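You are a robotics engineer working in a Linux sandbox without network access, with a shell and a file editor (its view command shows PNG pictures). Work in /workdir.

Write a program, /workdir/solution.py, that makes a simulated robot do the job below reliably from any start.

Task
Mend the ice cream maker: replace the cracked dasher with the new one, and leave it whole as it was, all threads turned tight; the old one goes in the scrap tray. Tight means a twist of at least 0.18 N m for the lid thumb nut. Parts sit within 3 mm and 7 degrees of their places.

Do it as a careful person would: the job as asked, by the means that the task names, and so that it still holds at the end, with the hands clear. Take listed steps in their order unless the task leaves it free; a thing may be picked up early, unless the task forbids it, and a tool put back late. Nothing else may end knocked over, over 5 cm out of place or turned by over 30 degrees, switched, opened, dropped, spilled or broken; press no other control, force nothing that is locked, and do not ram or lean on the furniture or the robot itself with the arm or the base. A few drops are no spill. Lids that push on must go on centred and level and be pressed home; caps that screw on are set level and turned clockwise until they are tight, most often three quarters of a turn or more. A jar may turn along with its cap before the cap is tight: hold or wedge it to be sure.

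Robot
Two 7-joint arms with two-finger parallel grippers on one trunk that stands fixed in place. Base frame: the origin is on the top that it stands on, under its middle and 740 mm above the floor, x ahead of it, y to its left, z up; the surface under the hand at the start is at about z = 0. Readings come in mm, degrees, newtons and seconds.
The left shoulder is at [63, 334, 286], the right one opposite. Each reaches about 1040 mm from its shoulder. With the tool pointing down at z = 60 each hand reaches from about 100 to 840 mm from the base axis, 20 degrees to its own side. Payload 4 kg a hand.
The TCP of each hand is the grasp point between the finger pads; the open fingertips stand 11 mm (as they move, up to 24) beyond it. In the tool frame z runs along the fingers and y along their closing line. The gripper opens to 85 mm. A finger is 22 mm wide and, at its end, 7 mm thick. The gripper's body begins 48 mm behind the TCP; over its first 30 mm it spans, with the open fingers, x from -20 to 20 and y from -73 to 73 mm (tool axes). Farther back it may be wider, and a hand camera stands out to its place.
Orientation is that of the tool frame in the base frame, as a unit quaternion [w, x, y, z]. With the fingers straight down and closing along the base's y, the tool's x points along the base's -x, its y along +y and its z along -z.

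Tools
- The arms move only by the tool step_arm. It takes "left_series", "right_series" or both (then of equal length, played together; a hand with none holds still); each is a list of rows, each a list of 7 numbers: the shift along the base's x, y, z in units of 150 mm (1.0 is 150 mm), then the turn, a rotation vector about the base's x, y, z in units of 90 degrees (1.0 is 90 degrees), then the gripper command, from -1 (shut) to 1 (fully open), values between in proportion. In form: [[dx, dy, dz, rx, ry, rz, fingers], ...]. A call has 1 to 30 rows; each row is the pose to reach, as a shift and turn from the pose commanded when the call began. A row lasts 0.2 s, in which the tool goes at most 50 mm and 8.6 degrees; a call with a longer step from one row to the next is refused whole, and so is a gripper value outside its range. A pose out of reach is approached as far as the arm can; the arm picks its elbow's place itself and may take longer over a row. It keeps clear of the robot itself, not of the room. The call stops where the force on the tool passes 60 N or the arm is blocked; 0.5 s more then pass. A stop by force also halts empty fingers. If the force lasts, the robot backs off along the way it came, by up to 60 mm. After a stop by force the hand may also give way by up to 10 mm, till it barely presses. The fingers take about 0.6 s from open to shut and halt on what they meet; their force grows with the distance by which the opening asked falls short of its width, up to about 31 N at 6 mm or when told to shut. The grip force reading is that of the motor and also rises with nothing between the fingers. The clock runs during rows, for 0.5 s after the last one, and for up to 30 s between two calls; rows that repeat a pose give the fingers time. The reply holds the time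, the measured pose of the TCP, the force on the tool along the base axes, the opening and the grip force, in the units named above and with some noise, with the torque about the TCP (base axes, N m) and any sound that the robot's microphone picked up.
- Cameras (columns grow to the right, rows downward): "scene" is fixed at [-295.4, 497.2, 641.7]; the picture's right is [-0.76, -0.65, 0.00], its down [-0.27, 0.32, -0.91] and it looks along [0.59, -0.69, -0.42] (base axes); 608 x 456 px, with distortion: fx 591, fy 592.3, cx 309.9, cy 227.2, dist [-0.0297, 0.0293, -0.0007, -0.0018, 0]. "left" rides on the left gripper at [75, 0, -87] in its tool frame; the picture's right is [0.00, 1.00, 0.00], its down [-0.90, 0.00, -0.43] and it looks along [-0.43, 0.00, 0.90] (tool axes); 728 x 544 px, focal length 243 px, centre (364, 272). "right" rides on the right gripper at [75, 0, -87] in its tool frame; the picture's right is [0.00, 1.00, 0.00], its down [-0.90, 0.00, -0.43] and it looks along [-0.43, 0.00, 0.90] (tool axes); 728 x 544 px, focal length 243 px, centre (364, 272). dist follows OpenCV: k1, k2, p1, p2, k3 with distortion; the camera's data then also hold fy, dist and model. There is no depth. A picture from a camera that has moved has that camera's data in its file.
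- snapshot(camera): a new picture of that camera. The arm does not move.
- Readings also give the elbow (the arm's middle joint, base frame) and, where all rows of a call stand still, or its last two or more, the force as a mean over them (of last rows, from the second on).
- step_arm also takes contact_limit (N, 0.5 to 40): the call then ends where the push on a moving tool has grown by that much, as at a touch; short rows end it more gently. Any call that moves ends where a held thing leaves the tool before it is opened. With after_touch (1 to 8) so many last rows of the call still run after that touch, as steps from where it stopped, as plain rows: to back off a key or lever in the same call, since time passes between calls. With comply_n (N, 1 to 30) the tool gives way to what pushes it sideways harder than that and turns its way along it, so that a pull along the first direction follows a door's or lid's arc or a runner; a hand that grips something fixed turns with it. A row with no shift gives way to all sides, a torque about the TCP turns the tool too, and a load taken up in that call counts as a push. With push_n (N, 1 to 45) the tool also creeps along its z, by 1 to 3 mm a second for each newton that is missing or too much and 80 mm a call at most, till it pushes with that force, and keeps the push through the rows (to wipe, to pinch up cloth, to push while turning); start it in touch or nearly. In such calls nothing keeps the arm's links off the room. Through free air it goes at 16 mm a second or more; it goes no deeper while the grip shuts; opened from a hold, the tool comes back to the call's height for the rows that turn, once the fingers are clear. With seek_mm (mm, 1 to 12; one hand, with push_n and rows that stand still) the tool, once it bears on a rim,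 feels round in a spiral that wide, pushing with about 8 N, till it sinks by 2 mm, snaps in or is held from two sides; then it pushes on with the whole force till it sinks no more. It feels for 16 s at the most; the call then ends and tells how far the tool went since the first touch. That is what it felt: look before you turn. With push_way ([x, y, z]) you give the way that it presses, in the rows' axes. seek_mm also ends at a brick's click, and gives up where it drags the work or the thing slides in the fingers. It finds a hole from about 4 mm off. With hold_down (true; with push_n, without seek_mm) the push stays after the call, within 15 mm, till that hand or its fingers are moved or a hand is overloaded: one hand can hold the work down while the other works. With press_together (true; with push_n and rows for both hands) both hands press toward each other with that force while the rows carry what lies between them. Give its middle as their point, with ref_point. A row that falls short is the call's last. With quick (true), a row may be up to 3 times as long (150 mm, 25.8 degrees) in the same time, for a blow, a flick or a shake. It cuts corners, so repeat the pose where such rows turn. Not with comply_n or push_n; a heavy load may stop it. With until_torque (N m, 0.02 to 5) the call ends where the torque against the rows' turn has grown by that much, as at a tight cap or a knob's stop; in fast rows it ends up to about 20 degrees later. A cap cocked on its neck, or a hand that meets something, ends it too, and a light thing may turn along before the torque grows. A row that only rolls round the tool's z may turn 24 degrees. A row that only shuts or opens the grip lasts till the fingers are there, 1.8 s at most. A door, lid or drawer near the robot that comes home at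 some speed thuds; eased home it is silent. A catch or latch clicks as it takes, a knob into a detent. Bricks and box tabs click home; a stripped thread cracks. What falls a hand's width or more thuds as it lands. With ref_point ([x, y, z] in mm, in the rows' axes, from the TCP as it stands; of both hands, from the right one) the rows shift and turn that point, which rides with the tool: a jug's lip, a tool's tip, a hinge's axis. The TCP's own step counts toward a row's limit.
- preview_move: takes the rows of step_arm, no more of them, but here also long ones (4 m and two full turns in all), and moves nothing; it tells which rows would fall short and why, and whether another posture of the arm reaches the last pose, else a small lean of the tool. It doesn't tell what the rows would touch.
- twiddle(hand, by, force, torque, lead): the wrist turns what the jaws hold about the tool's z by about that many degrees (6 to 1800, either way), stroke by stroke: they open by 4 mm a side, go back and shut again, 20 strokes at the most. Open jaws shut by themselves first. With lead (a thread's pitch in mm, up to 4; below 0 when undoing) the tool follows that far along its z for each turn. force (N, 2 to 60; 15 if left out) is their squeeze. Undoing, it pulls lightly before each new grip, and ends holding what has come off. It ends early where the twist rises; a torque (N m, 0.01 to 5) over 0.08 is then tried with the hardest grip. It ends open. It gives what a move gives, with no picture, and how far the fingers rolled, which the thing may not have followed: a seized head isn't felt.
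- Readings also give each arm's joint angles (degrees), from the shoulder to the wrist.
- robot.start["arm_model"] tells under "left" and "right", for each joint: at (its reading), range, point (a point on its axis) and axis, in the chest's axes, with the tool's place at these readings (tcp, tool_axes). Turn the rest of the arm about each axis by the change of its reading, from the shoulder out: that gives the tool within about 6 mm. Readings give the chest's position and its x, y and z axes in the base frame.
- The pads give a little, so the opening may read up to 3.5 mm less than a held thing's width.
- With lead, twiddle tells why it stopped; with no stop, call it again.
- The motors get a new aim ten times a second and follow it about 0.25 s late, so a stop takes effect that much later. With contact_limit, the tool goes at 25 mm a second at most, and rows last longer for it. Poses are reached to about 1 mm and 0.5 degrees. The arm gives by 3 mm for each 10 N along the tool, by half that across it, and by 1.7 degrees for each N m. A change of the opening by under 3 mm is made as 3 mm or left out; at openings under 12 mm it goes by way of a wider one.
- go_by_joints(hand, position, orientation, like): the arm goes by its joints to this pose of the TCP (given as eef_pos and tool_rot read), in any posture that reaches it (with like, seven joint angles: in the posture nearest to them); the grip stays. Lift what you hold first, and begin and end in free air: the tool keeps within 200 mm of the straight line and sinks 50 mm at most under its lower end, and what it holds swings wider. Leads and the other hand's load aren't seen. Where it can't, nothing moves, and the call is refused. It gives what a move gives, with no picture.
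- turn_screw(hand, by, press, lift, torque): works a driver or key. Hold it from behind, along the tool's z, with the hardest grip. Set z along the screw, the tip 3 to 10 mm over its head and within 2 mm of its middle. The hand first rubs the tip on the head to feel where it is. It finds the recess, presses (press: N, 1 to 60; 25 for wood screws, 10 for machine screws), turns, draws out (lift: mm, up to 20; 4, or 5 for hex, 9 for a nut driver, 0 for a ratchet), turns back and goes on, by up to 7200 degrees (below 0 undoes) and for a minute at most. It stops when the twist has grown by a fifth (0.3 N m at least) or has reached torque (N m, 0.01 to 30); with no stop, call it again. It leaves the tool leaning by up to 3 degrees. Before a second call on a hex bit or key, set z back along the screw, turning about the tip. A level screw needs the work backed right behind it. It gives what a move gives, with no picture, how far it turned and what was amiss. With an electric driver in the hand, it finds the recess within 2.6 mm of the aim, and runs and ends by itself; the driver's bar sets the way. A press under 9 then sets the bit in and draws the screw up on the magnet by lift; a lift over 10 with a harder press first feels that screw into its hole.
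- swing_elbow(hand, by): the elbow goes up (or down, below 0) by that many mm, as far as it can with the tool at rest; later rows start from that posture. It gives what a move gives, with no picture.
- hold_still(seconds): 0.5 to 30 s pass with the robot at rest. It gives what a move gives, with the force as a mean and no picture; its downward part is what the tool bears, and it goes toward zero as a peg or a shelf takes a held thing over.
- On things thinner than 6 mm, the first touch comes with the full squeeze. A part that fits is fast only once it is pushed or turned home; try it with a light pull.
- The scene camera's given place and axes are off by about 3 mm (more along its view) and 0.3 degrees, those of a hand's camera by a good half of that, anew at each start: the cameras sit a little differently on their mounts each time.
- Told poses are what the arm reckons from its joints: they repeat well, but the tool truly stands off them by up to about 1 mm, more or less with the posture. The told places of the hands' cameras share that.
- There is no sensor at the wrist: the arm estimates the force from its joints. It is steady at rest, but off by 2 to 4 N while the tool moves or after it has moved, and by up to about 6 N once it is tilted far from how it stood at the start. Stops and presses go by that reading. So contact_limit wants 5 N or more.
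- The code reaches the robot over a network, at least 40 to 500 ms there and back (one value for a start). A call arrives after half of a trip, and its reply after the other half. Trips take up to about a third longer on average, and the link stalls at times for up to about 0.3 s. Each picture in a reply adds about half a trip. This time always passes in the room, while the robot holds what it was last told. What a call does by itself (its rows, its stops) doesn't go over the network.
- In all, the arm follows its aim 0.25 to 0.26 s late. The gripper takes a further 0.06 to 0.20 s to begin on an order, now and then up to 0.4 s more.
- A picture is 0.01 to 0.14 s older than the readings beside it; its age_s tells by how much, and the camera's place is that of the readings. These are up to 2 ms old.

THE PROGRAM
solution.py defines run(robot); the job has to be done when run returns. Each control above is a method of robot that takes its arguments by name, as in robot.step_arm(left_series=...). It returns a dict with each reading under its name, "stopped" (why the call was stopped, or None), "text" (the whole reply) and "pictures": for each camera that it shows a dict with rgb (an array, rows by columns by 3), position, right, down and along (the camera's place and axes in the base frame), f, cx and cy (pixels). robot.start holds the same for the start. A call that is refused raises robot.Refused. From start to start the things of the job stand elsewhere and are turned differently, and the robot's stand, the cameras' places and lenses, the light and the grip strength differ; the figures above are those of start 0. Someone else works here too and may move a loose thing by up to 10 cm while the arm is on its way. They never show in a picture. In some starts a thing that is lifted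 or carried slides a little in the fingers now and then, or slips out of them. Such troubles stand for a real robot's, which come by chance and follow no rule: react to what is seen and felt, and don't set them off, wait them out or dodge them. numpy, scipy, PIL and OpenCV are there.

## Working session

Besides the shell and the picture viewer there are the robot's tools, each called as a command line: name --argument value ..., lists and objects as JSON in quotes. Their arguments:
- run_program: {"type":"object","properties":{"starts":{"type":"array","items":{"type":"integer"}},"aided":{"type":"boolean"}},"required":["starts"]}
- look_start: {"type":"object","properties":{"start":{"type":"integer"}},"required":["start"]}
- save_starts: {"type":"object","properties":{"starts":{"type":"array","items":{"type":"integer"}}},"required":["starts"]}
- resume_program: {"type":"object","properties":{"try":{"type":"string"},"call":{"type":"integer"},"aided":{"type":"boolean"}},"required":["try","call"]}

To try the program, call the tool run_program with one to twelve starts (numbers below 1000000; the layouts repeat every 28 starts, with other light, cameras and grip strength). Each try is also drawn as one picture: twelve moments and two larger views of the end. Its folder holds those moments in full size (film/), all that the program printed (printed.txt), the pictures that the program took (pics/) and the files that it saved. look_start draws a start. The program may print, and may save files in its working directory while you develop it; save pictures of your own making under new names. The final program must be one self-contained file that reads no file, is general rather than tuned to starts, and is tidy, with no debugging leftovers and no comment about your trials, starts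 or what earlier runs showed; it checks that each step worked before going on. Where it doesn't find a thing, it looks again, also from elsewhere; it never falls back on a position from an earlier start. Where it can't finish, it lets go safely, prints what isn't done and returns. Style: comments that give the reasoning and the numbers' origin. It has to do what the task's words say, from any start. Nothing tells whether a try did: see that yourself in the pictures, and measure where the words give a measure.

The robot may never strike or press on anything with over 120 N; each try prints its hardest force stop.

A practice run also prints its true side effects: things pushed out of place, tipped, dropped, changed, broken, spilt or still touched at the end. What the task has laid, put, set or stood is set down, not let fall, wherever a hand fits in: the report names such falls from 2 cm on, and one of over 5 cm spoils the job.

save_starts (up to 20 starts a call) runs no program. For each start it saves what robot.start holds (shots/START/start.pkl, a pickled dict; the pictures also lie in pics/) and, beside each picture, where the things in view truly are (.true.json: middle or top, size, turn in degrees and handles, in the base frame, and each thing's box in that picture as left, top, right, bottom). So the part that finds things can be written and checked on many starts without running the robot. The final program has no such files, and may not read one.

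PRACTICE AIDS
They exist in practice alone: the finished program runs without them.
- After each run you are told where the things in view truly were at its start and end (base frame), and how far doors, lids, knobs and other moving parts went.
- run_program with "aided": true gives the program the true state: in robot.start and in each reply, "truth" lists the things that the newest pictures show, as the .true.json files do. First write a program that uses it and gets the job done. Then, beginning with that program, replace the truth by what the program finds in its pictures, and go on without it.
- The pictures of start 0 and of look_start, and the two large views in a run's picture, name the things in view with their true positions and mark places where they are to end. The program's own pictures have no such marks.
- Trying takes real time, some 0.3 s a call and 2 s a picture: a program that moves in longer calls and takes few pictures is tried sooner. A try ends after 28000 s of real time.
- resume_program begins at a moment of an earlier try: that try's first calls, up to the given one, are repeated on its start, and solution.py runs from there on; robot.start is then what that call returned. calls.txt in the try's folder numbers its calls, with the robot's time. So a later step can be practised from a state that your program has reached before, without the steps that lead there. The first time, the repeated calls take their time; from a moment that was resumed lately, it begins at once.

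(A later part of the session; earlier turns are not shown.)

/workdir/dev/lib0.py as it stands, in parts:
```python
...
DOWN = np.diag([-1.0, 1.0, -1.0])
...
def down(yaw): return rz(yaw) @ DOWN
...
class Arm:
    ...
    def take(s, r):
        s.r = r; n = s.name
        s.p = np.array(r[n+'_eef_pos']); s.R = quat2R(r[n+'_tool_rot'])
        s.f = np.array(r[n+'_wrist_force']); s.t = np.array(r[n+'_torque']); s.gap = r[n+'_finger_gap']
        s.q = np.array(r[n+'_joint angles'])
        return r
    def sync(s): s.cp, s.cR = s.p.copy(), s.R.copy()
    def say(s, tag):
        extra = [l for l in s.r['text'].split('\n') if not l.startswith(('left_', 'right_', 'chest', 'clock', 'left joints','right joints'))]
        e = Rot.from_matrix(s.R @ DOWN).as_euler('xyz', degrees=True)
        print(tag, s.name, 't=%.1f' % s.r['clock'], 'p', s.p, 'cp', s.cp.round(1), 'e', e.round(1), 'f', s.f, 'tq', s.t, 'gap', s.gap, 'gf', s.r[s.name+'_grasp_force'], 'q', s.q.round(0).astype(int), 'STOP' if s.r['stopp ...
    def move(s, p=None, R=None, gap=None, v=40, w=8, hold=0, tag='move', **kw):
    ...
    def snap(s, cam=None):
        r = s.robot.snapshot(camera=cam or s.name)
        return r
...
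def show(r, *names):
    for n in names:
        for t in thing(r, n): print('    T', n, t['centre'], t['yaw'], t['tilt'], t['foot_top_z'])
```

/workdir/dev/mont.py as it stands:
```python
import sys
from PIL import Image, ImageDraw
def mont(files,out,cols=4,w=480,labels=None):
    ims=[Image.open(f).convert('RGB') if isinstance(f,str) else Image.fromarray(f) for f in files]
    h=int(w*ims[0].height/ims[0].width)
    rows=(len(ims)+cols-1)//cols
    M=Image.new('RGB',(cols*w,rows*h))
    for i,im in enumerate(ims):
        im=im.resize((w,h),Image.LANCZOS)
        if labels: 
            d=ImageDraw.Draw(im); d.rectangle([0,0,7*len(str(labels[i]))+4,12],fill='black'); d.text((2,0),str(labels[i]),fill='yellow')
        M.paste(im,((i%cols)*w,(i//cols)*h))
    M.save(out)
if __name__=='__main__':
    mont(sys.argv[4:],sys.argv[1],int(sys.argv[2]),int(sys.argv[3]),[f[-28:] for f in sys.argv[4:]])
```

resume_program --try "006_start19" --call 69 --aided true

```text
start 19: the program ran to its end; ended at 274 s after 75 calls; force stops 0; side effects: ic worn is still touched; picture: runs/007_start19/film.png
truly, at the start (base frame, mm): ice cream tub middle [317.0, -168.0, 68.0], turned -61.0 degrees; new dasher middle [285.0, -412.0, 82.0], turned -65.0 degrees; ice cream lid middle [317.0, -168.0, 134.0], turned -61.0 degrees; ice cream crank middle [328.0, -187.0, 176.0], turned -61.0 degrees; lid thumb nut middle [274.0, -91.0, 132.0], turned -61.0 degrees; lid thumb nut middle [360.0, -244.0, 132.0], turned -61.0 degrees; cracked dasher middle [317.0, -168.0, 94.0], turned -61.0 degrees; scrap top [313.0, 196.0, 4.0], turned -112.0 degrees; scrap tray middle [313.0, 196.0, 15.0], turned -112.0 degrees; dasher holder middle [285.0, -412.0, 11.0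], turned -65.0 degrees; ice cream leaflet middle [646.0, -158.0, 133.0], turned -84.0 degrees
truly, at the end (base frame, mm): ice cream tub middle [317.0, -167.0, 68.0], turned -61.0 degrees; new dasher middle [285.0, -412.0, 82.0], turned -65.0 degrees; ice cream lid middle [401.0, 23.0, 35.0], turned -63.0 degrees; ice cream crank middle [452.0, -340.0, 23.0], turned -61.0 degrees; lid thumb nut middle [451.0, -141.0, 11.0], turned -2.0 degrees; lid thumb nut middle [451.0, -230.0, 11.0], turned 17.0 degrees; cracked dasher middle [316.0, -168.0, 249.0], turned -61.0 degrees; scrap top [312.0, 197.0, 4.0], turned -112.0 degrees; dasher holder middle [285.0, -412.0, 11.0], turned -65.0 degrees; ice cream leaflet middle [646.0, -158.0, 133.0], turned -84.0 degrees
1.9    0.4 -150.3] f [ 1.8 -0.8  7.4] tq [0.64 0.53 0.15] gap 37.5 gf 32.0 q [ 37  42 -12  97   9  40 -23]  []
move right t=261.3 p [401.9  22.2  51.3] cp [401.9  22.2  51.3] e [  -2.9    0.5 -150.2] f [0.8 0.  2.3] tq [0.23 0.33 0.27] gap 37.5 gf 32.8 q [ 36  43 -12  98   9  40 -22] STOP ["stopped in row 5 (right hand): the force on the tool changed by as much as was asked; the commanded pose now lies on the row's line, as far along as t"]
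    T ice cream lid [401.0, 23.0, 35.0] -63.0 10 [-5.0, 76.0]
move right t=262.8 p [401.9  22.6  51.2] cp [401.9  22.2  51.3] e [  -2.7    0.4 -150.2] f [ 0.7  0.7 -0.7] tq [0.06 0.1  0.11] gap 60.5 gf 0.1 q [ 36  43 -12  97   9  40 -22]  []
move right t=264.1 p [400.3  19.2  88.4] cp [400.  20.  90.] e [  -2.1    0.3 -150.2] f [ 0.1 -0.4 -1. ] tq [ 0.18  0.08 -0.02] gap 85.2 gf 0.1 q [ 36  39 -13  96   8  45 -22]  []
    T ice cream lid [401.0, 23.0, 35.0] -63.0 11 [-7.0, 76.0]
move right t=265.7 p [400.3  18.7 229.3] cp [400.  20. 230.] e [  -2.1    0.3 -150.2] f [ 1.1 -0.1 -1.1] tq [0.14 0.06 0.02] gap 85.2 gf 0.0 q [ 35  28 -15  85   5  67 -20]  []
move right t=267.4 p [ 316.5 -168.8  228.8] cp [ 317.  -167.6  230. ] e [  -2.2    0.5 -150.2] f [ 0.5  1.5 -0.1] tq [-0.1   0.    0.09] gap 85.2 gf 0.1 q [ 18   5 -13 117  -1  57   0]  []
move right t=268.4 p [ 316.5 -168.2  183.1] cp [ 317.  -167.6  185. ] e [  -2.1    0.2 -150.1] f [0.  0.8 0.3] tq [ 0.06 -0.09  0.2 ] gap 85.2 gf 0.0 q [ 18  10 -13 122   0  48  -1]  []
    T cracked dasher [317.0, -167.0, 94.0] -61.0 0 [18.0, 170.0]
    T ice cream tub [317.0, -167.0, 68.0] -61.0 0 [0.0, 135.0]
move right t=269.7 p [ 316.9 -168.6  163.7] cp [ 317.  -167.6  165. ] e [  -2.1    0.2 -150.1] f [ 0.1  0.5 -0.2] tq [ 0.04 -0.1   0.12] gap 40.0 gf 0.0 q [ 19  12 -13 124   1  44  -2]  []
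shut right t=271.0 p [ 316.9 -168.6  163.7] cp [ 317.  -167.6  165. ] e [  -2.1    0.2 -150.1] f [ 0.3  0.5 -0.2] tq [ 0.   -0.12  0.12] gap 10.0 gf 32.9 q [ 19  12 -13 124   1  44  -2]  []
    T cracked dasher [317.0, -168.0, 94.0] -61.0 1 [18.0, 171.0]
move right t=272.5 p [ 316.4 -168.5  183.5] cp [ 317.  -167.6  185. ] e [  -2.1    0.3 -150.1] f [ 0.7  0.2 -2.4] tq [ 0.13  0.1  -0.16] gap 10.0 gf 33.0 q [ 18  10 -13 122   0  48  -1]  []
move right t=273.9 p [ 316.9 -168.9  318.8] cp [ 317.  -167.6  320. ] e [  -2.1    0.2 -150.2] f [ 1.3  1.4 -0.9] tq [-0.2   0.17 -0.04] gap 10.0 gf 32.4 q [ 17   0 -13 104  -2  75   1]  []
    T cracked dasher [316.0, -168.0, 249.0] -61.0 1 [172.0, 326.0]
```

```bash
cd /workdir; d=$(ls -d runs/* | tail -1); echo $d; grep -E "^(joints|pull|shut| )|STOP" $d/printed.txt | sed -E 's/cp \[[^]]*\]//; s/ +/ /g' | cut -c1-170;  python3 dev/mont.py dev/m1.png 3 600 $(ls $d/pics/*_right.png | tail -n 9)
```

```text
runs/007_start19
joints right t=163.9 p [273.6 -90.9 230.3] e [ -0.2 -0.1 140.1] f [ 0.7 0. -1.6] tq [0.14 0.06 0.01] gap 42.5 gf 0.2 q [ 45 7 -4 114 0 58 -88] []
shut right t=166.7 p [273. -91.5 149.4] e [ 0.1 -0.2 140.1] f [-0.8 -0.2 2.5] tq [-0.13 0.11 -0.1 ] gap 27.5 gf 32.9 q [ 45 15 -4 123 1 42 -89] []
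shut right t=175.9 p [273.5 -91.1 149.6] e [ 0.3 -0.1 139.9] f [ 0.2 -1.6 -0.8] tq [0.12 0.3 0.03] gap 28.0 gf 32.9 q [ 48 15 0 122 0 43 -88] []
shut right t=185.0 p [273.4 -91.2 150.3] e [ 0. -0.4 139.8] f [-2.1 -2. 0.6] tq [0.13 0.09 0.13] gap 27.5 gf 33.1 q [ 48 15 0 123 0 42 -88] []
shut right t=193.8 p [273.3 -91.2 150.6] e [ 0. 0. 139.9] f [ 0.4 -0.6 0.1] tq [-0.01 0.15 0.13] gap 27.2 gf 32.7 q [ 48 15 0 123 0 42 -88] []
shut right t=202.9 p [273.2 -90.9 151.1] e [ 0.1 0. 139.7] f [-0.2 -1. -0.6] tq [0.11 0.06 0. ] gap 28.0 gf 33.0 q [ 48 15 0 123 0 43 -88] []
shut right t=211.7 p [273.6 -91.2 151.4] e [ -0.1 -0. 139.8] f [1.2 0.4 0.4] tq [-0.1 0.37 0.07] gap 27.5 gf 32.9 q [ 48 15 0 123 0 42 -88] []
pull 1020 right t=216.2 p [273. -90.4 152.3] e [ -0.3 0. -49.4] f [ 0.1 2.7 -5.3] tq [ 0.2 0.33 -0.02] gap 27.5 gf 33.4 q [ 17 20 -39 121 17 45 64] []
shut right t=222.4 p [273.3 -90.5 151.9] e [ 0. 0. 140.2] f [-0.5 -0.6 -1.4] tq [ 0.12 -0.02 0.08] gap 27.2 gf 32.6 q [ 48 15 0 122 0 43 -88] []
pull 1065 right t=224.9 p [273.3 -90.5 152. ] e [ 0. 0. -175.1] f [ 1.4 0.6 -7.5] tq [ 0.17 -0.06 0.1 ] gap 27.2 gf 33.3 q [ 40 15 -10 122 4 43 -47] []
shut right t=229.3 p [273.5 -90.7 151.9] e [ 0. -0.1 140. ] f [ 0. 0.4 -0.4] tq [0.01 0.09 0.09] gap 28.0 gf 32.4 q [ 48 15 0 122 0 43 -88] []
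pull 1110 right t=231.8 p [273.6 -91. 155. ] e [ 0. 0. -175.1] f [ 0.3 -0.3 -0.7] tq [0.21 0.05 0.01] gap 28.0 gf 32.3 q [ 40 15 -10 122 4 44 -47] []
 T lid thumb nut [274.0, -91.0, 158.0] -28.0 0 [148.0, 169.0]
 T lid thumb nut [451.0, -230.0, 11.0] 17.0 0 [0.0, 21.0]
 T ice cream tub [317.0, -167.0, 68.0] -61.0 0 [0.0, 135.0]
move right t=240.7 p [ 450.2 -140.4 28.1] e [ 0.2 -0.1 -150.1] f [ 0.8 -0.2 -1.1] tq [0.04 0.18 0.06] gap 28.0 gf 32.6 q [ 23 40 -5 109 6 31 -2] STOP ["stopped in row 9 (
shut right t=248.0 p [ 316.2 -167.1 152. ] e [ -0.1 0.1 -150.5] f [0.6 0. 0.6] tq [-0.27 -0.09 0.04] gap 36.0 gf 32.6 q [ 24 13 -10 125 3 42 -6] []
 T ice cream lid [317.0, -167.0, 134.0] -61.0 0 [115.0, 153.0]
 T cracked dasher [317.0, -167.0, 94.0] -61.0 0 [18.0, 170.0]
 T ice cream lid [317.0, -168.0, 223.0] -61.0 0 [204.0, 242.0]
 T cracked dasher [317.0, -167.0, 94.0] -61.0 0 [18.0, 170.0]
move right t=261.3 p [401.9 22.2 51.3] e [ -2.9 0.5 -150.2] f [0.8 0. 2.3] tq [0.23 0.33 0.27] gap 37.5 gf 32.8 q [ 36 43 -12 98 9 40 -22] STOP ["stopped in row 5 (right 
 T ice cream lid [401.0, 23.0, 35.0] -63.0 10 [-5.0, 76.0]
 T ice cream lid [401.0, 23.0, 35.0] -63.0 11 [-7.0, 76.0]
 T cracked dasher [317.0, -167.0, 94.0] -61.0 0 [18.0, 170.0]
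 T ice cream tub [317.0, -167.0, 68.0] -61.0 0 [0.0, 135.0]
shut right t=271.0 p [ 316.9 -168.6 163.7] e [ -2.1 0.2 -150.1] f [ 0.3 0.5 -0.2] tq [ 0. -0.12 0.12] gap 10.0 gf 32.9 q [ 19 12 -13 124 1 44 -2] []
 T cracked dasher [317.0, -168.0, 94.0] -61.0 1 [18.0, 171.0]
 T cracked dasher [316.0, -168.0, 249.0] -61.0 1 [172.0, 326.0]
```

View /workdir/dev/m1.png

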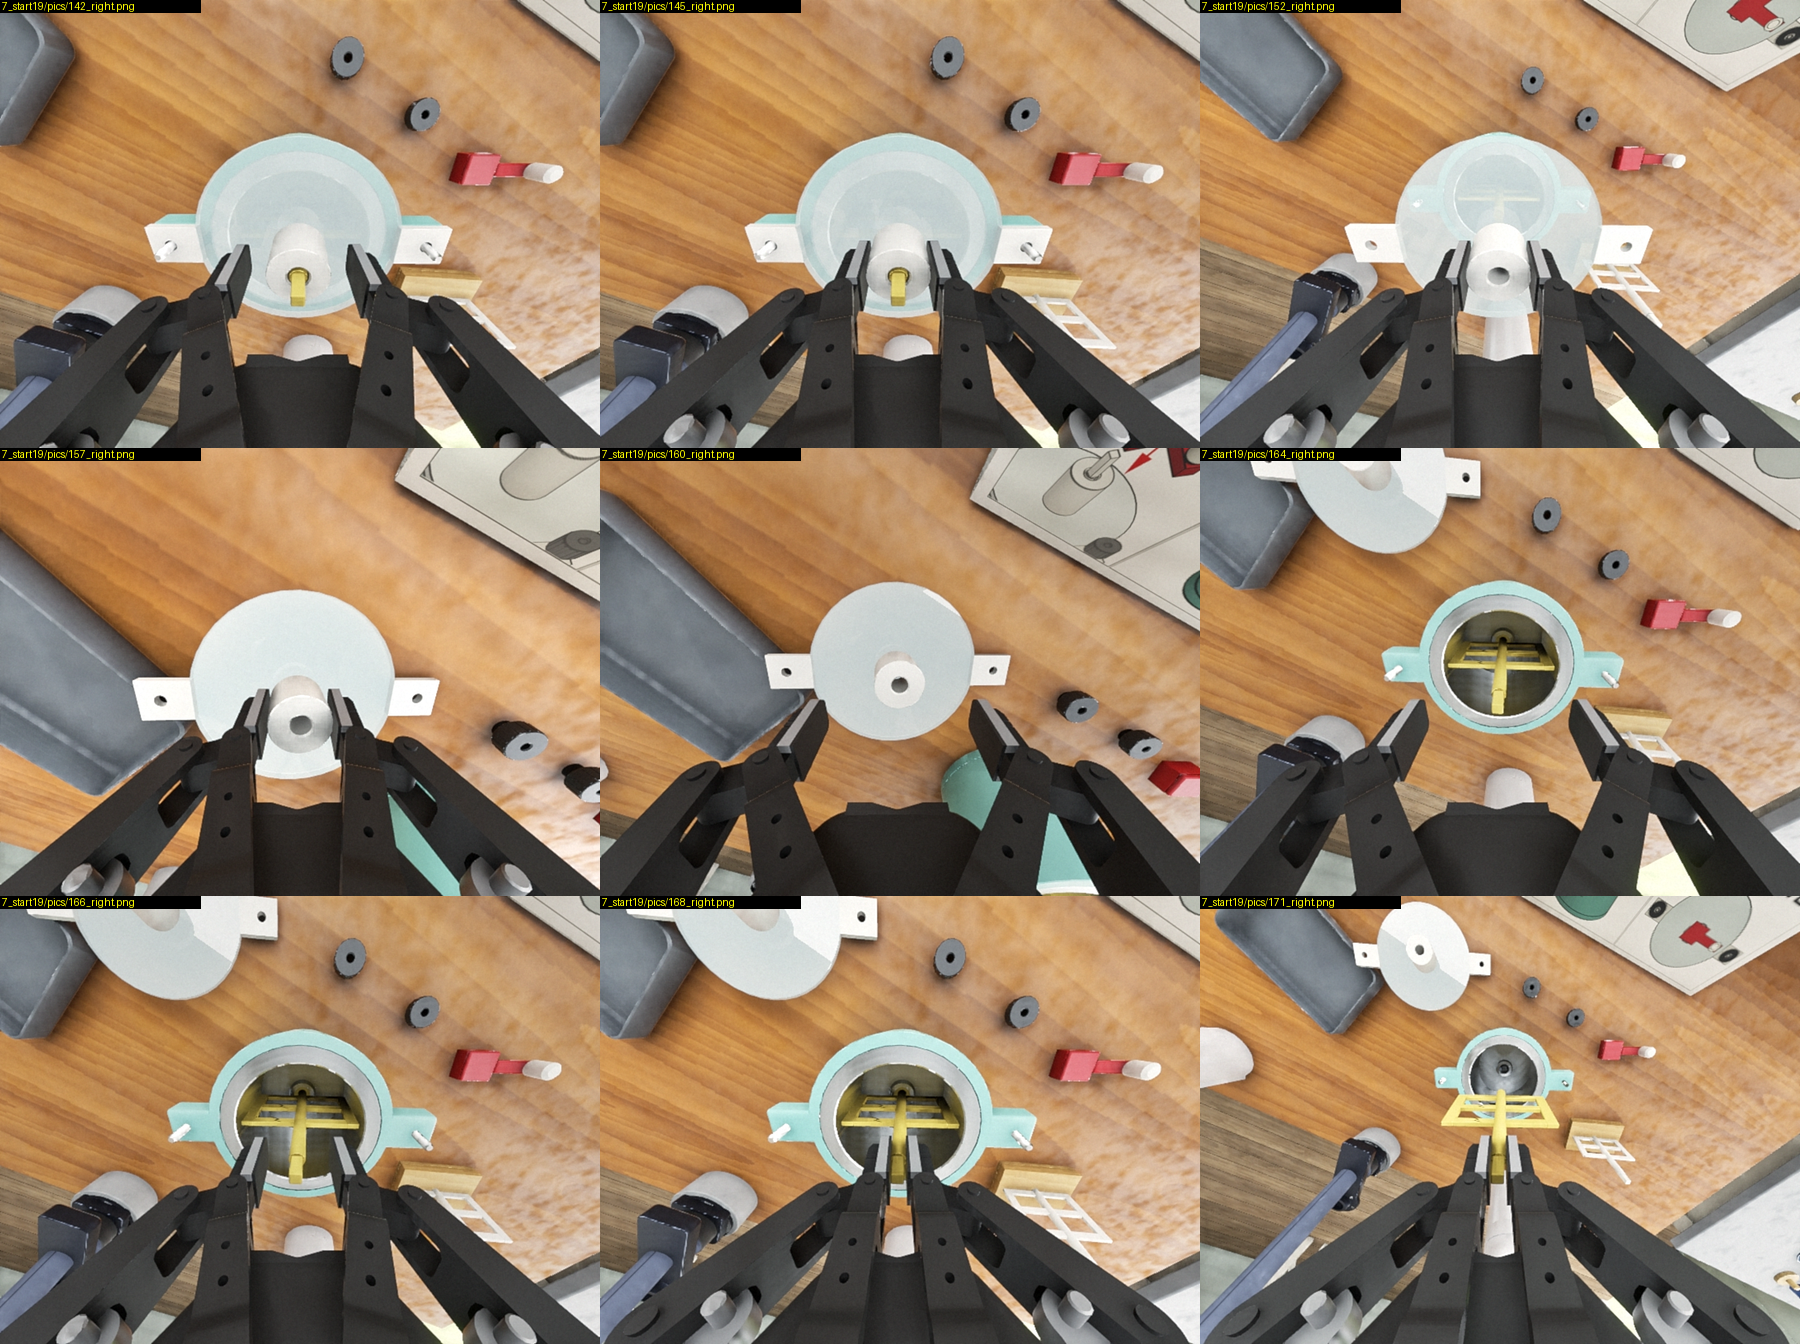

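```bash
cd /workdir; grep snapshot runs/007_start19/calls.txt | tail -11; cat > dev/t5.py <<'E'
def run(robot):
    L, R = Arm(robot,'left'), Arm(robot,'right')
    n=np.array([273.5,-90.8,0]); y=-175
    R.cp=np.array([273.7,-91,175]); R.cR=down(y)
    for dx in (4,3,2,1.2,-1.2,-2,-3,0):
        R.move(n+[dx,0,167],v=10,tag='over %s'%dx); 
        R.move(n+[dx,0,148],v=2,contact_limit=6,tag='down %s'%dx)
        if dx: R.move(R.cp+[0,0,167-R.cp[2]],v=10); R.sync()
    show(R.snap(),'lid thumb nut','ice cream tub')
    z=R.p[2]-1; tot=0
    y-=45; R.move(n+[0,0,z],down(y),w=13,tag='turn'); tot+=45
    for k in range(9):
        R.move(gap=40); y+=170; R.move(R=down(y),w=13)
        R.move(gap=0)
        if tot<850:
            y-=170; z-=170/360; tot+=170
            R.move(n+[0,0,z],down(y),w=13,hold=3,tag='turn %d'%tot)
        else:
            for j in range(17):
                y-=10; z-=10/360; tot+=10
                R.move(n+[0,0,z],down(y),w=10,hold=2,tag='turn %d'%tot)
                if R.t[2]>0.2: show(R.snap(),'lid thumb nut','ice cream tub')
                if R.t[2]>0.8 or tot>1220: 
                    show(R.snap(),'lid thumb nut','ice cream tub'); return
        show(R.snap(),'lid thumb nut')
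E
cat dev/lib0.py dev/t5.py > solution.py
```

```text
68 157.4 s snapshot
108 233.5 s snapshot
117 246.3 s snapshot
119 248.1 s snapshot
126 255.7 s snapshot
130 261.4 s snapshot
133 264.1 s snapshot
137 268.4 s snapshot
139 269.8 s snapshot
141 271.1 s snapshot
144 273.9 s snapshot
```

resume_program --try "007_start19" --call 107 --aided true

```text
start 19: the program ran to its end; ended at 362 s after 91 calls; force stops 0; side effects: none; picture: runs/008_start19/film.png
truly, at the start (base frame, mm): ice cream tub middle [317.0, -168.0, 68.0], turned -61.0 degrees; new dasher middle [285.0, -412.0, 82.0], turned -65.0 degrees; ice cream lid middle [317.0, -168.0, 134.0], turned -61.0 degrees; ice cream crank middle [328.0, -187.0, 176.0], turned -61.0 degrees; lid thumb nut middle [274.0, -91.0, 132.0], turned -61.0 degrees; lid thumb nut middle [360.0, -244.0, 132.0], turned -61.0 degrees; cracked dasher middle [317.0, -168.0, 94.0], turned -61.0 degrees; scrap top [313.0, 196.0, 4.0], turned -112.0 degrees; scrap tray middle [313.0, 196.0, 15.0], turned -112.0 degrees; dasher holder middle [285.0, -412.0, 11.0], turned -65.0 degrees; ice cream leaflet middle [646.0, -158.0, 133.0], turned -84.0 degrees
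truly, at the end (base frame, mm): ice cream tub middle [315.0, -168.0, 68.0], turned -59.0 degrees; new dasher middle [285.0, -412.0, 82.0], turned -65.0 degrees; ice cream lid middle [315.0, -168.0, 134.0], turned -59.0 degrees; ice cream crank middle [452.0, -340.0, 23.0], turned -61.0 degrees; lid thumb nut middle [527.0, -97.0, 14.0], turned 146.0 degrees; lid thumb nut middle [451.0, -230.0, 11.0], turned 17.0 degrees; cracked dasher middle [315.0, -168.0, 94.0], turned -59.0 degrees; scrap top [313.0, 196.0, 4.0], turned -112.0 degrees; scrap tray middle [313.0, 196.0, 15.0], turned -112.0 degrees; dasher holder middle [285.0, -412.0, 11.0], turned -65.0 degrees; ice cream leaflet middle [646.0, -158.0, 133.0], turned -84.0 degrees
1.4  1.  -1. ] tq [ 0.    0.09 -0.01] gap 0.0 gf 26.9 q [ 25  16 -28 121  11  45  31]  []
turn 1115 right t=348.6 p [274.3 -90.9 159.3] cp [273.5 -90.8 159.1] e [  -0.2   -0.  -100.1] f [ 1.1  0.  -0.6] tq [0.2  0.08 0.  ] gap 0.0 gf 26.8 q [ 27  16 -26 121  10  45  22]  []
turn 1125 right t=349.7 p [274.4 -91.3 159.7] cp [273.5 -90.8 159.1] e [  -0.2   -0.  -110. ] f [ 0.3 -0.2 -1.6] tq [ 0.16 -0.04  0.01] gap 0.0 gf 26.6 q [ 28  16 -23 121   9  45  13]  []
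turn 1135 right t=350.9 p [274.3 -91.2 159.4] cp [273.5 -90.8 159.1] e [  -0.1    0.1 -119.8] f [ 0.5 -0.5 -0.2] tq [0.15 0.08 0.09] gap 0.0 gf 26.0 q [ 30  16 -21 121   8  45   4]  []
turn 1145 right t=352.2 p [274.7 -90.8 159.9] cp [273.5 -90.8 159. ] e [  -0.3   -0.  -129.9] f [-0.1 -0.3 -0.9] tq [ 0.22 -0.01 -0.03] gap 0.0 gf 26.7 q [ 32  15 -19 121   7  45  -5]  []
turn 1155 right t=353.4 p [274.3 -90.6 159.8] cp [273.5 -90.8 159. ] e [  -0.3   -0.  -139.8] f [ 0.5  0.4 -1.5] tq [0.14 0.04 0.  ] gap 0.0 gf 26.8 q [ 34  15 -17 121   6  44 -14]  []
turn 1165 right t=354.7 p [274.2 -90.5 159.6] cp [273.5 -90.8 159. ] e [  -0.2    0.1 -150. ] f [ 1.1 -0.5 -1.2] tq [0.18 0.22 0.09] gap 0.0 gf 27.2 q [ 35  15 -15 121   5  44 -24]  []
turn 1175 right t=355.9 p [274.4 -90.5 159.4] cp [273.5 -90.8 159. ] e [  -0.2    0.  -159.9] f [ 0.9 -0.2 -0.3] tq [0.16 0.09 0.09] gap 0.0 gf 27.1 q [ 37  15 -13 121   4  44 -33]  []
turn 1185 right t=357.2 p [273.9 -90.7 159.5] cp [273.5 -90.8 158.9] e [   0.1    0.3 -169.9] f [ 0.2  0.9 -1. ] tq [-0.07  0.04  0.05] gap 0.0 gf 26.6 q [ 39  14 -11 122   4  44 -43]  []
turn 1195 right t=358.4 p [273.9 -90.7 159.2] cp [273.5 -90.8 158.9] e [   0.1    0.3 -179.8] f [ 1.3  1.4 -0.9] tq [-0.07  0.08  0.  ] gap 0.0 gf 26.6 q [ 41  14  -9 122   4  44 -52]  []
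turn 1205 right t=359.7 p [273.9 -91.1 159.4] cp [273.5 -90.8 158.9] e [  0.2   0.2 170.2] f [0.7 1.  0. ] tq [0.   0.12 0.01] gap 0.0 gf 27.2 q [ 43  14  -7 122   3  44 -61]  []
turn 1215 right t=360.9 p [274.  -91.1 159.4] cp [273.5 -90.8 158.9] e [  0.2   0.2 160.2] f [ 1.2  0.8 -0.9] tq [-0.11  0.23  0.1 ] gap 0.0 gf 26.5 q [ 44  14  -5 122   2  44 -70]  []
turn 1225 right t=362.2 p [274.2 -91.1 160.2] cp [273.5 -90.8 158.8] e [  0.2   0.2 150.1] f [ 0.4 -0.4 -0.3] tq [0.2  0.04 0.09] gap 0.0 gf 26.8 q [ 46  14  -3 122   1  45 -79]  []
    T lid thumb nut [527.0, -97.0, 14.0] 146.0 90 [-4.0, 31.0]
    T lid thumb nut [451.0, -230.0, 11.0] 17.0 0 [0.0, 21.0]
    T ice cream tub [315.0, -168.0, 68.0] -59.0 0 [0.0, 135.0]
```

```bash
cd /workdir; d=$(ls -d runs/* | tail -1); echo $d; grep -E "^(down|turn| )" $d/printed.txt | grep -v "451.0" | sed -E 's/cp \[[^]]*\]//; s/ +/ /g; s/gf.*\] (STOP)?.*/\1/; s/right t=//' | cut -c1-150
```

```text
runs/008_start19
down 4 235.7 p [277.4 -90.6 162.8] e [ 0. 0. -175.1] f [ 0.6 -0.1 0.4] tq [0.13 0.17 0.05] gap 28.0 STOP
down 3 238.8 p [276.1 -90.7 162.9] e [ -0. -0.1 -175.1] f [ 0.8 -0.4 0.2] tq [ 0.2 -0.04 -0.02] gap 28.0 STOP
down 2 241.7 p [276.3 -90.6 162.9] e [ -0. -0.1 -175.1] f [ 0.3 -1.4 0.8] tq [0.15 0.04 0.12] gap 28.0 STOP
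down 1.2 245.9 p [273.8 -90.5 151.9] e [ 0. 0. -175.1] f [0.2 0.2 0. ] tq [ 0.1 -0.05 0.18] gap 28.0 STOP
down -1.2 249.2 p [272.2 -90.5 161.6] e [ 0.1 -0.1 -175.1] f [ 0.2 -0.2 0.6] tq [ 0.08 -0.06 0.12] gap 28.0 STOP
down -2 253.2 p [271.3 -91.6 152.1] e [ -0. -0.1 -175.1] f [ 1.4 -0.3 1. ] tq [0.23 0.23 0.11] gap 27.5 STOP
down -3 256.4 p [270.4 -90.4 162.8] e [ -0. -0.1 -175.1] f [0.4 0.9 0.3] tq [-0.15 0.02 0.02] gap 27.5 STOP
down 0 259.5 p [273. -90.8 163.1] e [ -0. -0.1 -175.1] f [0.6 1.5 1.4] tq [-0.21 0.07 0.17] gap 27.5 STOP
 T lid thumb nut [273.0, -91.0, 146.0] -29.0 1 [135.0, 156.0]
 T ice cream tub [315.0, -168.0, 68.0] -59.0 0 [0.0, 135.0]
turn 261.0 p [274.3 -91.1 163.3] e [ -0.3 0. 140. ] f [ 0.4 -0.2 2.8] tq [-0.03 -0.02 0.1 ] gap 27.5 
turn 215 270.4 p [274.5 -90.9 161.6] e [ -0.1 -0. 140. ] f [0.8 0.2 0.6] tq [-0.01 -0.02 0. ] gap 0.0 
 T lid thumb nut [527.0, -97.0, 14.0] 146.0 90 [-4.0, 31.0]
turn 385 280.2 p [274.5 -91. 161.2] e [ -0.1 0.2 140.2] f [ 1.4 -0.9 -0.6] tq [0.2 0.2 0.06] gap 0.0 
 T lid thumb nut [527.0, -97.0, 14.0] 146.0 90 [-4.0, 31.0]
turn 555 290.0 p [274.5 -91.2 161.1] e [ 0. 0. 140.2] f [ 0.9 0.2 -0.7] tq [0.06 0.06 0.04] gap 0.0 
 T lid thumb nut [527.0, -97.0, 14.0] 146.0 90 [-4.0, 31.0]
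turn 725 299.7 p [274. -91. 160.3] e [ -0.3 0. 140.1] f [ 0.2 0.8 -0.9] tq [-0.09 -0.05 0.08] gap 0.0 
 T lid thumb nut [527.0, -97.0, 14.0] 146.0 90 [-4.0, 31.0]
turn 895 309.4 p [274. -91.5 159.3] e [ -0.2 0.2 140.4] f [ 0.7 0.1 -0.7] tq [0.17 0.01 0.04] gap 0.0 
 T lid thumb nut [527.0, -97.0, 14.0] 146.0 90 [-4.0, 31.0]
turn 905 316.4 p [274.2 -91.3 159.7] e [ 0.1 -0.1 -59.7] f [ 0.5 0.7 -0.5] tq [ 0.03 -0.12 0.14] gap 0.0 
turn 915 317.8 p [274. -91.1 159.5] e [ -0. -0.2 -70. ] f [ 1.4 0.5 -0.8] tq [0.18 0.14 0. ] gap 0.0 
turn 925 318.9 p [274.4 -91.3 159.3] e [ -0. -0.2 -80. ] f [ 1. 0.5 -0.1] tq [-0.1 0.06 0.03] gap 0.0 
turn 935 320.1 p [274.5 -91.3 159.2] e [ -0.1 -0.1 -90. ] f [ 1.5 0.6 -0.3] tq [0.06 0.29 0.18] gap 0.0 
turn 945 321.5 p [274.7 -91. 160.1] e [ 0. 0.4 -100. ] f [ 0.3 0.4 -0.6] tq [ 0.11 -0.06 0.05] gap 0.0 
turn 955 322.6 p [274.5 -91. 159.7] e [ 0. 0.3 -109.7] f [ 0.8 0.3 -0.6] tq [0.06 0.06 0.16] gap 0.0 
turn 965 323.8 p [273.9 -90.8 159.6] e [ 0.1 0.4 -119.7] f [ 2.3 1.2 -1.2] tq [-0.03 0.42 0.07] gap 0.0 
turn 975 325.1 p [274.1 -91. 159.3] e [ -0. 0.3 -129.9] f [ 1.1 1.4 -1.3] tq [-0.18 0.26 0.08] gap 0.0 
turn 985 326.3 p [274.5 -90.8 159.6] e [ 0. 0.4 -139.7] f [ 0.7 -0.7 -1.4] tq [0.11 0.16 0.08] gap 0.0 
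turn 995 327.7 p [274.5 -90.7 159.5] e [ -0.1 0.3 -149.7] f [ 0.5 0.5 -1.3] tq [0.04 0.02 0.05] gap 0.0 
turn 1005 328.9 p [274. -90.6 159.4] e [ 0. 0.2 -160. ] f [0.8 0.6 0. ] tq [-0.05 0.04 0.08] gap 0.0 
turn 1015 330.2 p [274. -90.6 159.2] e [ 0. 0.2 -169.9] f [1. 0.8 0. ] tq [-0.02 0.05 -0.02] gap 0.0 
turn 1025 331.4 p [274.1 -90.6 160. ] e [ 0. 0.2 -179.8] f [1.9 0.8 0.2] tq [0. 0.16 0.07] gap 0.0 
turn 1035 332.7 p [274.3 -90.8 159.7] e [ -0. 0.2 170.1] f [ 1.8 0.4 -0.1] tq [0.05 0.1 0.11] gap 0.0 
turn 1045 333.9 p [274.2 -90.6 159.6] e [ -0. 0.1 159.9] f [ 1.1 0. -0.6] tq [0.12 0.13 0.03] gap 0.0 
turn 1055 335.2 p [274.2 -90.6 159.4] e [ 0.1 0.3 150. ] f [-0.3 0.2 -0.2] tq [ 0.04 -0.08 0.13] gap 0.0 
turn 1065 336.4 p [274.1 -90.3 159.2] e [ -0. 0.1 140.2] f [ 0.1 0.4 -0.5] tq [ 0.03 -0.01 0.06] gap 0.0 
 T lid thumb nut [527.0, -97.0, 14.0] 146.0 90 [-4.0, 31.0]
turn 1075 343.5 p [274.1 -91. 160. ] e [ 0. 0. -60.] f [ 0.5 1.9 -0.8] tq [-0.18 0.16 0.09] gap 0.0 
turn 1085 344.9 p [274.3 -91.1 159.8] e [ 0. 0. -69.6] f [ 1. 1.4 -1. ] tq [-0.12 0.13 0.1 ] gap 0.0 
turn 1095 346.1 p [273.8 -90.8 159.6] e [ -0.2 0. -79.9] f [ 0.7 0.3 -1.1] tq [ 0.16 -0.05 0.12] gap 0.0 
turn 1105 347.2 p [274. -90.8 159.4] e [ -0.2 0. -89.7] f [ 1.4 1. -1. ] tq [ 0. 0.09 -0.01] gap 0.0 
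turn 1115 348.6 p [274.3 -90.9 159.3] e [ -0.2 -0. -100.1] f [ 1.1 0. -0.6] tq [0.2 0.08 0. ] gap 0.0 
turn 1125 349.7 p [274.4 -91.3 159.7] e [ -0.2 -0. -110. ] f [ 0.3 -0.2 -1.6] tq [ 0.16 -0.04 0.01] gap 0.0 
turn 1135 350.9 p [274.3 -91.2 159.4] e [ -0.1 0.1 -119.8] f [ 0.5 -0.5 -0.2] tq [0.15 0.08 0.09] gap 0.0 
turn 1145 352.2 p [274.7 -90.8 159.9] e [ -0.3 -0. -129.9] f [-0.1 -0.3 -0.9] tq [ 0.22 -0.01 -0.03] gap 0.0 
turn 1155 353.4 p [274.3 -90.6 159.8] e [ -0.3 -0. -139.8] f [ 0.5 0.4 -1.5] tq [0.14 0.04 0. ] gap 0.0 
turn 1165 354.7 p [274.2 -90.5 159.6] e [ -0.2 0.1 -150. ] f [ 1.1 -0.5 -1.2] tq [0.18 0.22 0.09] gap 0.0 
turn 1175 355.9 p [274.4 -90.5 159.4] e [ -0.2 0. -159.9] f [ 0.9 -0.2 -0.3] tq [0.16 0.09 0.09] gap 0.0 
turn 1185 357.2 p [273.9 -90.7 159.5] e [ 0.1 0.3 -169.9] f [ 0.2 0.9 -1. ] tq [-0.07 0.04 0.05] gap 0.0 
turn 1195 358.4 p [273.9 -90.7 159.2] e [ 0.1 0.3 -179.8] f [ 1.3 1.4 -0.9] tq [-0.07 0.08 0. ] gap 0.0 
turn 1205 359.7 p [273.9 -91.1 159.4] e [ 0.2 0.2 170.2] f [0.7 1. 0. ] tq [0. 0.12 0.01] gap 0.0 
turn 1215 360.9 p [274. -91.1 159.4] e [ 0.2 0.2 160.2] f [ 1.2 0.8 -0.9] tq [-0.11 0.23 0.1 ] gap 0.0 
turn 1225 362.2 p [274.2 -91.1 160.2] e [ 0.2 0.2 150.1] f [ 0.4 -0.4 -0.3] tq [0.2 0.04 0.09] gap 0.0 
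 T lid thumb nut [527.0, -97.0, 14.0] 146.0 90 [-4.0, 31.0]
 T ice cream tub [315.0, -168.0, 68.0] -59.0 0 [0.0, 135.0]
```

```bash
cd /workdir; grep " 245.9 s" runs/008_start19/calls.txt; cat > dev/t5.py <<'E'
def run(robot):
    L, R = Arm(robot,'left'), Arm(robot,'right')
    n=np.array([273.8,-90.5,0]); y=-175.1
    z=R.p[2]-1.2; tot=0
    y-=45; R.move(n+[0,0,z],down(y),w=13,tag='turn'); tot+=45
    R.move(n+[0,0,z+3.5],hold=2,tag='turn pull')
    if R.f[2]>-3: return
    z+=1; R.move(n+[0,0,z])
    for a in (160,160,160,160,160,160,170):
        R.move(gap=40); y+=a; R.move(R=down(y),w=13)
        R.move(gap=0)
        if a==160:
            y-=a; z-=a/360; tot+=a
            R.move(n+[0,0,z],down(y),w=13,hold=3,tag='turn %d'%tot)
        else:
            for j in range(22):
                y-=8; z-=8/360; tot+=8
                R.move(n+[0,0,z],down(y),w=10,hold=2,tag='turn %d'%tot)
                if R.t[2]>0.22: show(R.snap(),'lid thumb nut','ice cream tub')
                if R.t[2]>0.9: break
    show(R.snap(),'lid thumb nut','ice cream tub')
E
cat dev/lib0.py dev/t5.py > solution.py
```

```text
118 245.9 s step_arm
```

resume_program --try "008_start19" --call 118 --aided true

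```text
start 19: the program ran to its end; ended at 337 s after 65 calls; force stops 0; side effects: ic nut0 is still touched; picture: runs/009_start19/film.png
truly, at the start (base frame, mm): ice cream tub middle [317.0, -168.0, 68.0], turned -61.0 degrees; new dasher middle [285.0, -412.0, 82.0], turned -65.0 degrees; ice cream lid middle [317.0, -168.0, 134.0], turned -61.0 degrees; ice cream crank middle [328.0, -187.0, 176.0], turned -61.0 degrees; lid thumb nut middle [274.0, -91.0, 132.0], turned -61.0 degrees; lid thumb nut middle [360.0, -244.0, 132.0], turned -61.0 degrees; cracked dasher middle [317.0, -168.0, 94.0], turned -61.0 degrees; scrap top [313.0, 196.0, 4.0], turned -112.0 degrees; scrap tray middle [313.0, 196.0, 15.0], turned -112.0 degrees; dasher holder middle [285.0, -412.0, 11.0], turned -65.0 degrees; ice cream leaflet middle [646.0, -158.0, 133.0], turned -84.0 degrees
truly, at the end (base frame, mm): ice cream tub middle [318.0, -168.0, 68.0], turned -63.0 degrees; new dasher middle [285.0, -412.0, 82.0], turned -65.0 degrees; ice cream lid middle [318.0, -168.0, 134.0], turned -63.0 degrees; ice cream crank middle [452.0, -340.0, 23.0], turned -61.0 degrees; lid thumb nut middle [278.0, -90.0, 132.0], turned -62.0 degrees; lid thumb nut middle [451.0, -230.0, 11.0], turned 17.0 degrees; cracked dasher middle [318.0, -168.0, 94.0], turned -63.0 degrees; scrap top [313.0, 196.0, 4.0], turned -112.0 degrees; scrap tray middle [313.0, 196.0, 15.0], turned -112.0 degrees; dasher holder middle [285.0, -412.0, 11.0], turned -65.0 degrees; ice cream leaflet middle [646.0, -158.0, 133.0], turned -84.0 degrees
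.02  0.08  0.54] gap 27.5 gf 32.6 q [ 41  16  -9 122   4  42 -50]  []
    T lid thumb nut [278.0, -89.0, 132.0] -61.0 0 [121.0, 142.0]
    T lid thumb nut [451.0, -230.0, 11.0] 17.0 0 [0.0, 21.0]
    T ice cream tub [318.0, -167.0, 68.0] -63.0 0 [0.0, 135.0]
turn 1141 right t=330.6 p [274.8 -88.3 148.8] cp [273.8 -90.5 148.6] e [ -0.    0.1 174.3] f [ 0.1  7.  -0.1] tq [-0.05  0.08  0.23] gap 27.5 gf 32.7 q [ 42  16  -7 122   3  42 -57]  []
    T lid thumb nut [279.0, -88.0, 132.0] -62.0 0 [121.0, 142.0]
    T lid thumb nut [451.0, -230.0, 11.0] 17.0 0 [0.0, 21.0]
    T ice cream tub [319.0, -167.0, 68.0] -63.0 0 [0.0, 135.0]
turn 1149 right t=331.8 p [275.3 -88.1 149. ] cp [273.8 -90.5 148.5] e [ -0.3   0.2 166.2] f [1.3 5.7 0. ] tq [0.21 0.03 0.19] gap 27.2 gf 32.8 q [ 44  16  -5 122   2  42 -64]  []
turn 1157 right t=333.0 p [276.1 -87.6 149.3] cp [273.8 -90.5 148.5] e [ -0.5   0.3 158.8] f [ 2.3  7.1 -1.1] tq [ 0.13 -0.02  0.45] gap 27.2 gf 32.6 q [ 45  15  -4 122   2  42 -71]  []
    T lid thumb nut [281.0, -89.0, 132.0] -63.0 0 [121.0, 143.0]
    T lid thumb nut [451.0, -230.0, 11.0] 17.0 0 [0.0, 21.0]
    T ice cream tub [319.0, -168.0, 68.0] -64.0 0 [0.0, 136.0]
turn 1165 right t=334.2 p [275.7 -87.2 150. ] cp [273.8 -90.5 148.5] e [ -0.6   0.2 150.9] f [ 1.8  7.9 -1.5] tq [ 0.11 -0.01  0.36] gap 27.5 gf 33.5 q [ 47  15  -2 122   1  42 -78]  []
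    T lid thumb nut [281.0, -89.0, 133.0] -63.0 0 [122.0, 143.0]
    T lid thumb nut [451.0, -230.0, 11.0] 17.0 0 [0.0, 21.0]
    T ice cream tub [319.0, -168.0, 68.0] -64.0 0 [0.0, 136.0]
turn 1173 right t=335.5 p [275.3 -87.5 149.6] cp [273.8 -90.5 148.5] e [ -0.5  -0.2 142.4] f [-0.6  7.4 -1.1] tq [-0.05  0.08  0.25] gap 27.5 gf 32.3 q [ 48  15   0 123   0  42 -85]  []
    T lid thumb nut [279.0, -90.0, 132.0] -63.0 0 [122.0, 143.0]
    T lid thumb nut [451.0, -230.0, 11.0] 17.0 0 [0.0, 21.0]
    T ice cream tub [319.0, -168.0, 68.0] -63.0 0 [0.0, 136.0]
turn 1181 right t=336.7 p [275.4 -88.6 149. ] cp [273.8 -90.5 148.4] e [ -0.2  -0.2 134.5] f [1.9 5.6 0.3] tq [-0.11  0.1   0.36] gap 27.2 gf 33.0 q [ 49  15   1 122  -1  42 -92]  []
    T lid thumb nut [278.0, -90.0, 132.0] -62.0 0 [121.0, 142.0]
    T lid thumb nut [451.0, -230.0, 11.0] 17.0 0 [0.0, 21.0]
    T ice cream tub [318.0, -168.0, 68.0] -63.0 0 [0.0, 135.0]
    T lid thumb nut [278.0, -90.0, 132.0] -62.0 0 [121.0, 142.0]
    T lid thumb nut [451.0, -230.0, 11.0] 17.0 0 [0.0, 21.0]
    T ice cream tub [318.0, -168.0, 68.0] -63.0 0 [0.0, 135.0]
```

```bash
cd /workdir; d=$(ls -d runs/* | tail -1); echo $d; grep -E "^(down|turn| )" $d/printed.txt | grep -v "451.0" | sed -E 's/cp \[[^]]*\]//; s/ +/ /g; s/gf[^]]*\]//; s/right t=//' | cut -c1-170
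```

```text
runs/009_start19
turn 247.2 p [273.8 -90.7 151.7] e [ 0.1 -0.1 140.2] f [-2.9 0.6 2.7] tq [ 0.1 -0.02 0.17] gap 28.0  []
turn pull 248.4 p [273.7 -90.7 151.7] e [ 0.1 0. 140.1] f [ 0.3 0.7 -6. ] tq [ 0.1 -0.04 0.16] gap 28.0  []
turn 205 258.1 p [273.3 -90.1 151.6] e [ 0.1 -0.2 140.1] f [-1.5 0.2 -0.3] tq [0.3 0.15 0.05] gap 27.2  []
turn 365 266.9 p [273.1 -89.5 151.2] e [ 0.2 -0.2 139.8] f [-3.4 2.8 -0.4] tq [-0.11 0.09 0.04] gap 27.5  []
turn 525 276.5 p [273.3 -89.7 150.7] e [ 0.2 -0.2 139.9] f [-4.2 2. -0.6] tq [ 0.17 -0.08 0.1 ] gap 28.0  []
turn 685 286.0 p [273.1 -89.4 150.1] e [ 0.1 -0.1 139.8] f [-2.7 2.3 -1.4] tq [0.05 0.27 0.19] gap 27.2  []
turn 845 295.4 p [272.9 -89.2 150. ] e [ 0.1 -0.3 139.8] f [-2.5 2.9 -0.3] tq [0.17 0.15 0.03] gap 27.5  []
turn 1005 304.9 p [273.4 -89.5 149.6] e [ 0.3 -0. 139.9] f [-0.1 3.4 -0.1] tq [-0.02 0.25 -0.02] gap 28.0  []
turn 1013 311.5 p [274.2 -90.6 149.1] e [ 0.2 -0.1 -58. ] f [ 1. -0.2 -0.3] tq [0.04 0.1 0.03] gap 27.5  []
turn 1021 312.6 p [274.1 -90.6 149.1] e [ 0.2 -0.1 -66.1] f [0.6 0.1 0.1] tq [ 0.13 0.1 -0.09] gap 27.5  []
turn 1029 313.8 p [274. -90.6 149.1] e [ 0.2 -0.1 -73.9] f [0.8 0.9 0.1] tq [0.05 0.2 0.08] gap 27.5  []
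turn 1037 314.9 p [273.9 -90.6 149.1] e [ 0.2 -0.1 -82. ] f [0.5 0.1 0.4] tq [0.1 0.11 0.05] gap 27.5  []
turn 1045 316.1 p [273.8 -90.6 149. ] e [ 0.2 -0.1 -90.2] f [ 1.3 -0.1 0.2] tq [0.13 0.17 0.1 ] gap 27.5  []
turn 1053 317.2 p [273.7 -90.6 149. ] e [ 0.2 -0.2 -98.2] f [-1.1 2.2 -0.1] tq [-0.04 0.09 0.07] gap 27.5  []
turn 1061 318.4 p [273.7 -90.6 149. ] e [ 0.2 -0.1 -106. ] f [-0.8 1.5 -0.3] tq [0.03 0.17 0.08] gap 27.5  []
turn 1069 319.6 p [273.6 -90.6 149. ] e [ 0.2 -0.1 -114. ] f [-1.2 1.6 -0.9] tq [0.08 0.22 0.11] gap 27.5  []
turn 1077 320.7 p [273.5 -90.5 149. ] e [ 0.2 -0.1 -121.8] f [-2.3 2.2 -0.7] tq [0.08 0.16 0.15] gap 27.5  []
turn 1085 321.9 p [273.4 -90.5 148.9] e [ 0.1 -0.2 -129.7] f [-2.6 1.8 -0.1] tq [0.09 0.11 0.28] gap 27.5  []
 T lid thumb nut [275.0, -90.0, 132.0] -33.0 0 [121.0, 142.0]
 T ice cream tub [317.0, -167.0, 68.0] -61.0 0 [0.0, 135.0]
turn 1093 323.1 p [273. -90.7 148.8] e [ -0.1 -0.2 -137.8] f [-2.4 2.2 0.3] tq [0.08 0.25 0.33] gap 27.2  []
 T lid thumb nut [275.0, -90.0, 132.0] -36.0 0 [121.0, 142.0]
 T ice cream tub [317.0, -167.0, 68.0] -61.0 0 [0.0, 135.0]
turn 1101 324.4 p [273.1 -90.5 148.8] e [ -0.4 -0. -145.9] f [-1.4 3.1 0.7] tq [-0.07 0.19 0.34] gap 27.2  []
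 T lid thumb nut [275.0, -90.0, 132.0] -42.0 0 [121.0, 142.0]
 T ice cream tub [317.0, -167.0, 68.0] -61.0 0 [0.0, 135.0]
turn 1109 325.6 p [273.1 -90.3 148.7] e [ -0.4 -0. -153.4] f [-2.1 2.8 0.2] tq [-0.02 0.01 0.39] gap 26.8  []
 T lid thumb nut [275.0, -90.0, 132.0] -48.0 0 [121.0, 142.0]
 T ice cream tub [317.0, -167.0, 68.0] -61.0 0 [0.0, 135.0]
turn 1117 326.9 p [273.6 -90.2 148.8] e [ -0.2 0.1 -161.5] f [-0.7 2.9 -0.3] tq [0.21 0.24 0.5 ] gap 27.2  []
 T lid thumb nut [275.0, -90.0, 132.0] -54.0 0 [121.0, 142.0]
 T ice cream tub [317.0, -167.0, 68.0] -61.0 0 [0.0, 135.0]
turn 1125 328.1 p [275.6 -89.3 148.7] e [ -0.1 0.1 -169.4] f [ 3.7 3.9 -1. ] tq [-0.16 0.14 0.38] gap 27.2  []
 T lid thumb nut [277.0, -89.0, 131.0] -60.0 0 [121.0, 142.0]
 T ice cream tub [318.0, -167.0, 68.0] -62.0 0 [0.0, 135.0]
turn 1133 329.3 p [275.1 -89. 148.6] e [ -0.1 0.3 -177.6] f [2.2 4.7 0.7] tq [-0.02 0.08 0.54] gap 27.5  []
 T lid thumb nut [278.0, -89.0, 132.0] -61.0 0 [121.0, 142.0]
 T ice cream tub [318.0, -167.0, 68.0] -63.0 0 [0.0, 135.0]
turn 1141 330.6 p [274.8 -88.3 148.8] e [ -0. 0.1 174.3] f [ 0.1 7. -0.1] tq [-0.05 0.08 0.23] gap 27.5  []
 T lid thumb nut [279.0, -88.0, 132.0] -62.0 0 [121.0, 142.0]
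 T ice cream tub [319.0, -167.0, 68.0] -63.0 0 [0.0, 135.0]
turn 1149 331.8 p [275.3 -88.1 149. ] e [ -0.3 0.2 166.2] f [1.3 5.7 0. ] tq [0.21 0.03 0.19] gap 27.2  []
turn 1157 333.0 p [276.1 -87.6 149.3] e [ -0.5 0.3 158.8] f [ 2.3 7.1 -1.1] tq [ 0.13 -0.02 0.45] gap 27.2  []
 T lid thumb nut [281.0, -89.0, 132.0] -63.0 0 [121.0, 143.0]
 T ice cream tub [319.0, -168.0, 68.0] -64.0 0 [0.0, 136.0]
turn 1165 334.2 p [275.7 -87.2 150. ] e [ -0.6 0.2 150.9] f [ 1.8 7.9 -1.5] tq [ 0.11 -0.01 0.36] gap 27.5  []
 T lid thumb nut [281.0, -89.0, 133.0] -63.0 0 [122.0, 143.0]
 T ice cream tub [319.0, -168.0, 68.0] -64.0 0 [0.0, 136.0]
turn 1173 335.5 p [275.3 -87.5 149.6] e [ -0.5 -0.2 142.4] f [-0.6 7.4 -1.1] tq [-0.05 0.08 0.25] gap 27.5  []
 T lid thumb nut [279.0, -90.0, 132.0] -63.0 0 [122.0, 143.0]
 T ice cream tub [319.0, -168.0, 68.0] -63.0 0 [0.0, 136.0]
turn 1181 336.7 p [275.4 -88.6 149. ] e [ -0.2 -0.2 134.5] f [1.9 5.6 0.3] tq [-0.11 0.1 0.36] gap 27.2  []
 T lid thumb nut [278.0, -90.0, 132.0] -62.0 0 [121.0, 142.0]
 T ice cream tub [318.0, -168.0, 68.0] -63.0 0 [0.0, 135.0]
 T lid thumb nut [278.0, -90.0, 132.0] -62.0 0 [121.0, 142.0]
 T ice cream tub [318.0, -168.0, 68.0] -63.0 0 [0.0, 135.0]
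```

```bash
cd /workdir; grep " 311.5 s" runs/009_start19/calls.txt; cat > dev/t5.py <<'E'
def run(robot):
    L, R = Arm(robot,'left'), Arm(robot,'right')
    R.take(robot.twiddle(hand='right', by=150, lead=1.0, torque=0.3, force=30)); R.sync(); R.say('turn tw')
    show(R.snap(),'lid thumb nut','ice cream tub')
    R.move(gap=0)
    y=Rot.from_matrix(R.R @ DOWN).as_euler('xyz', degrees=True)[2]
    R.take(robot.hold_still(seconds=1)); R.say('turn hold')
    for j in range(8):
        y-=3
        R.move(R=down(y),w=10,hold=2,tag='turn %d'%j)
        R.take(robot.hold_still(seconds=1)); R.say('turn hold')
    show(R.snap(),'lid thumb nut','ice cream tub')
E
cat dev/lib0.py dev/t5.py > solution.py
```

```text
149 311.5 s step_arm
```

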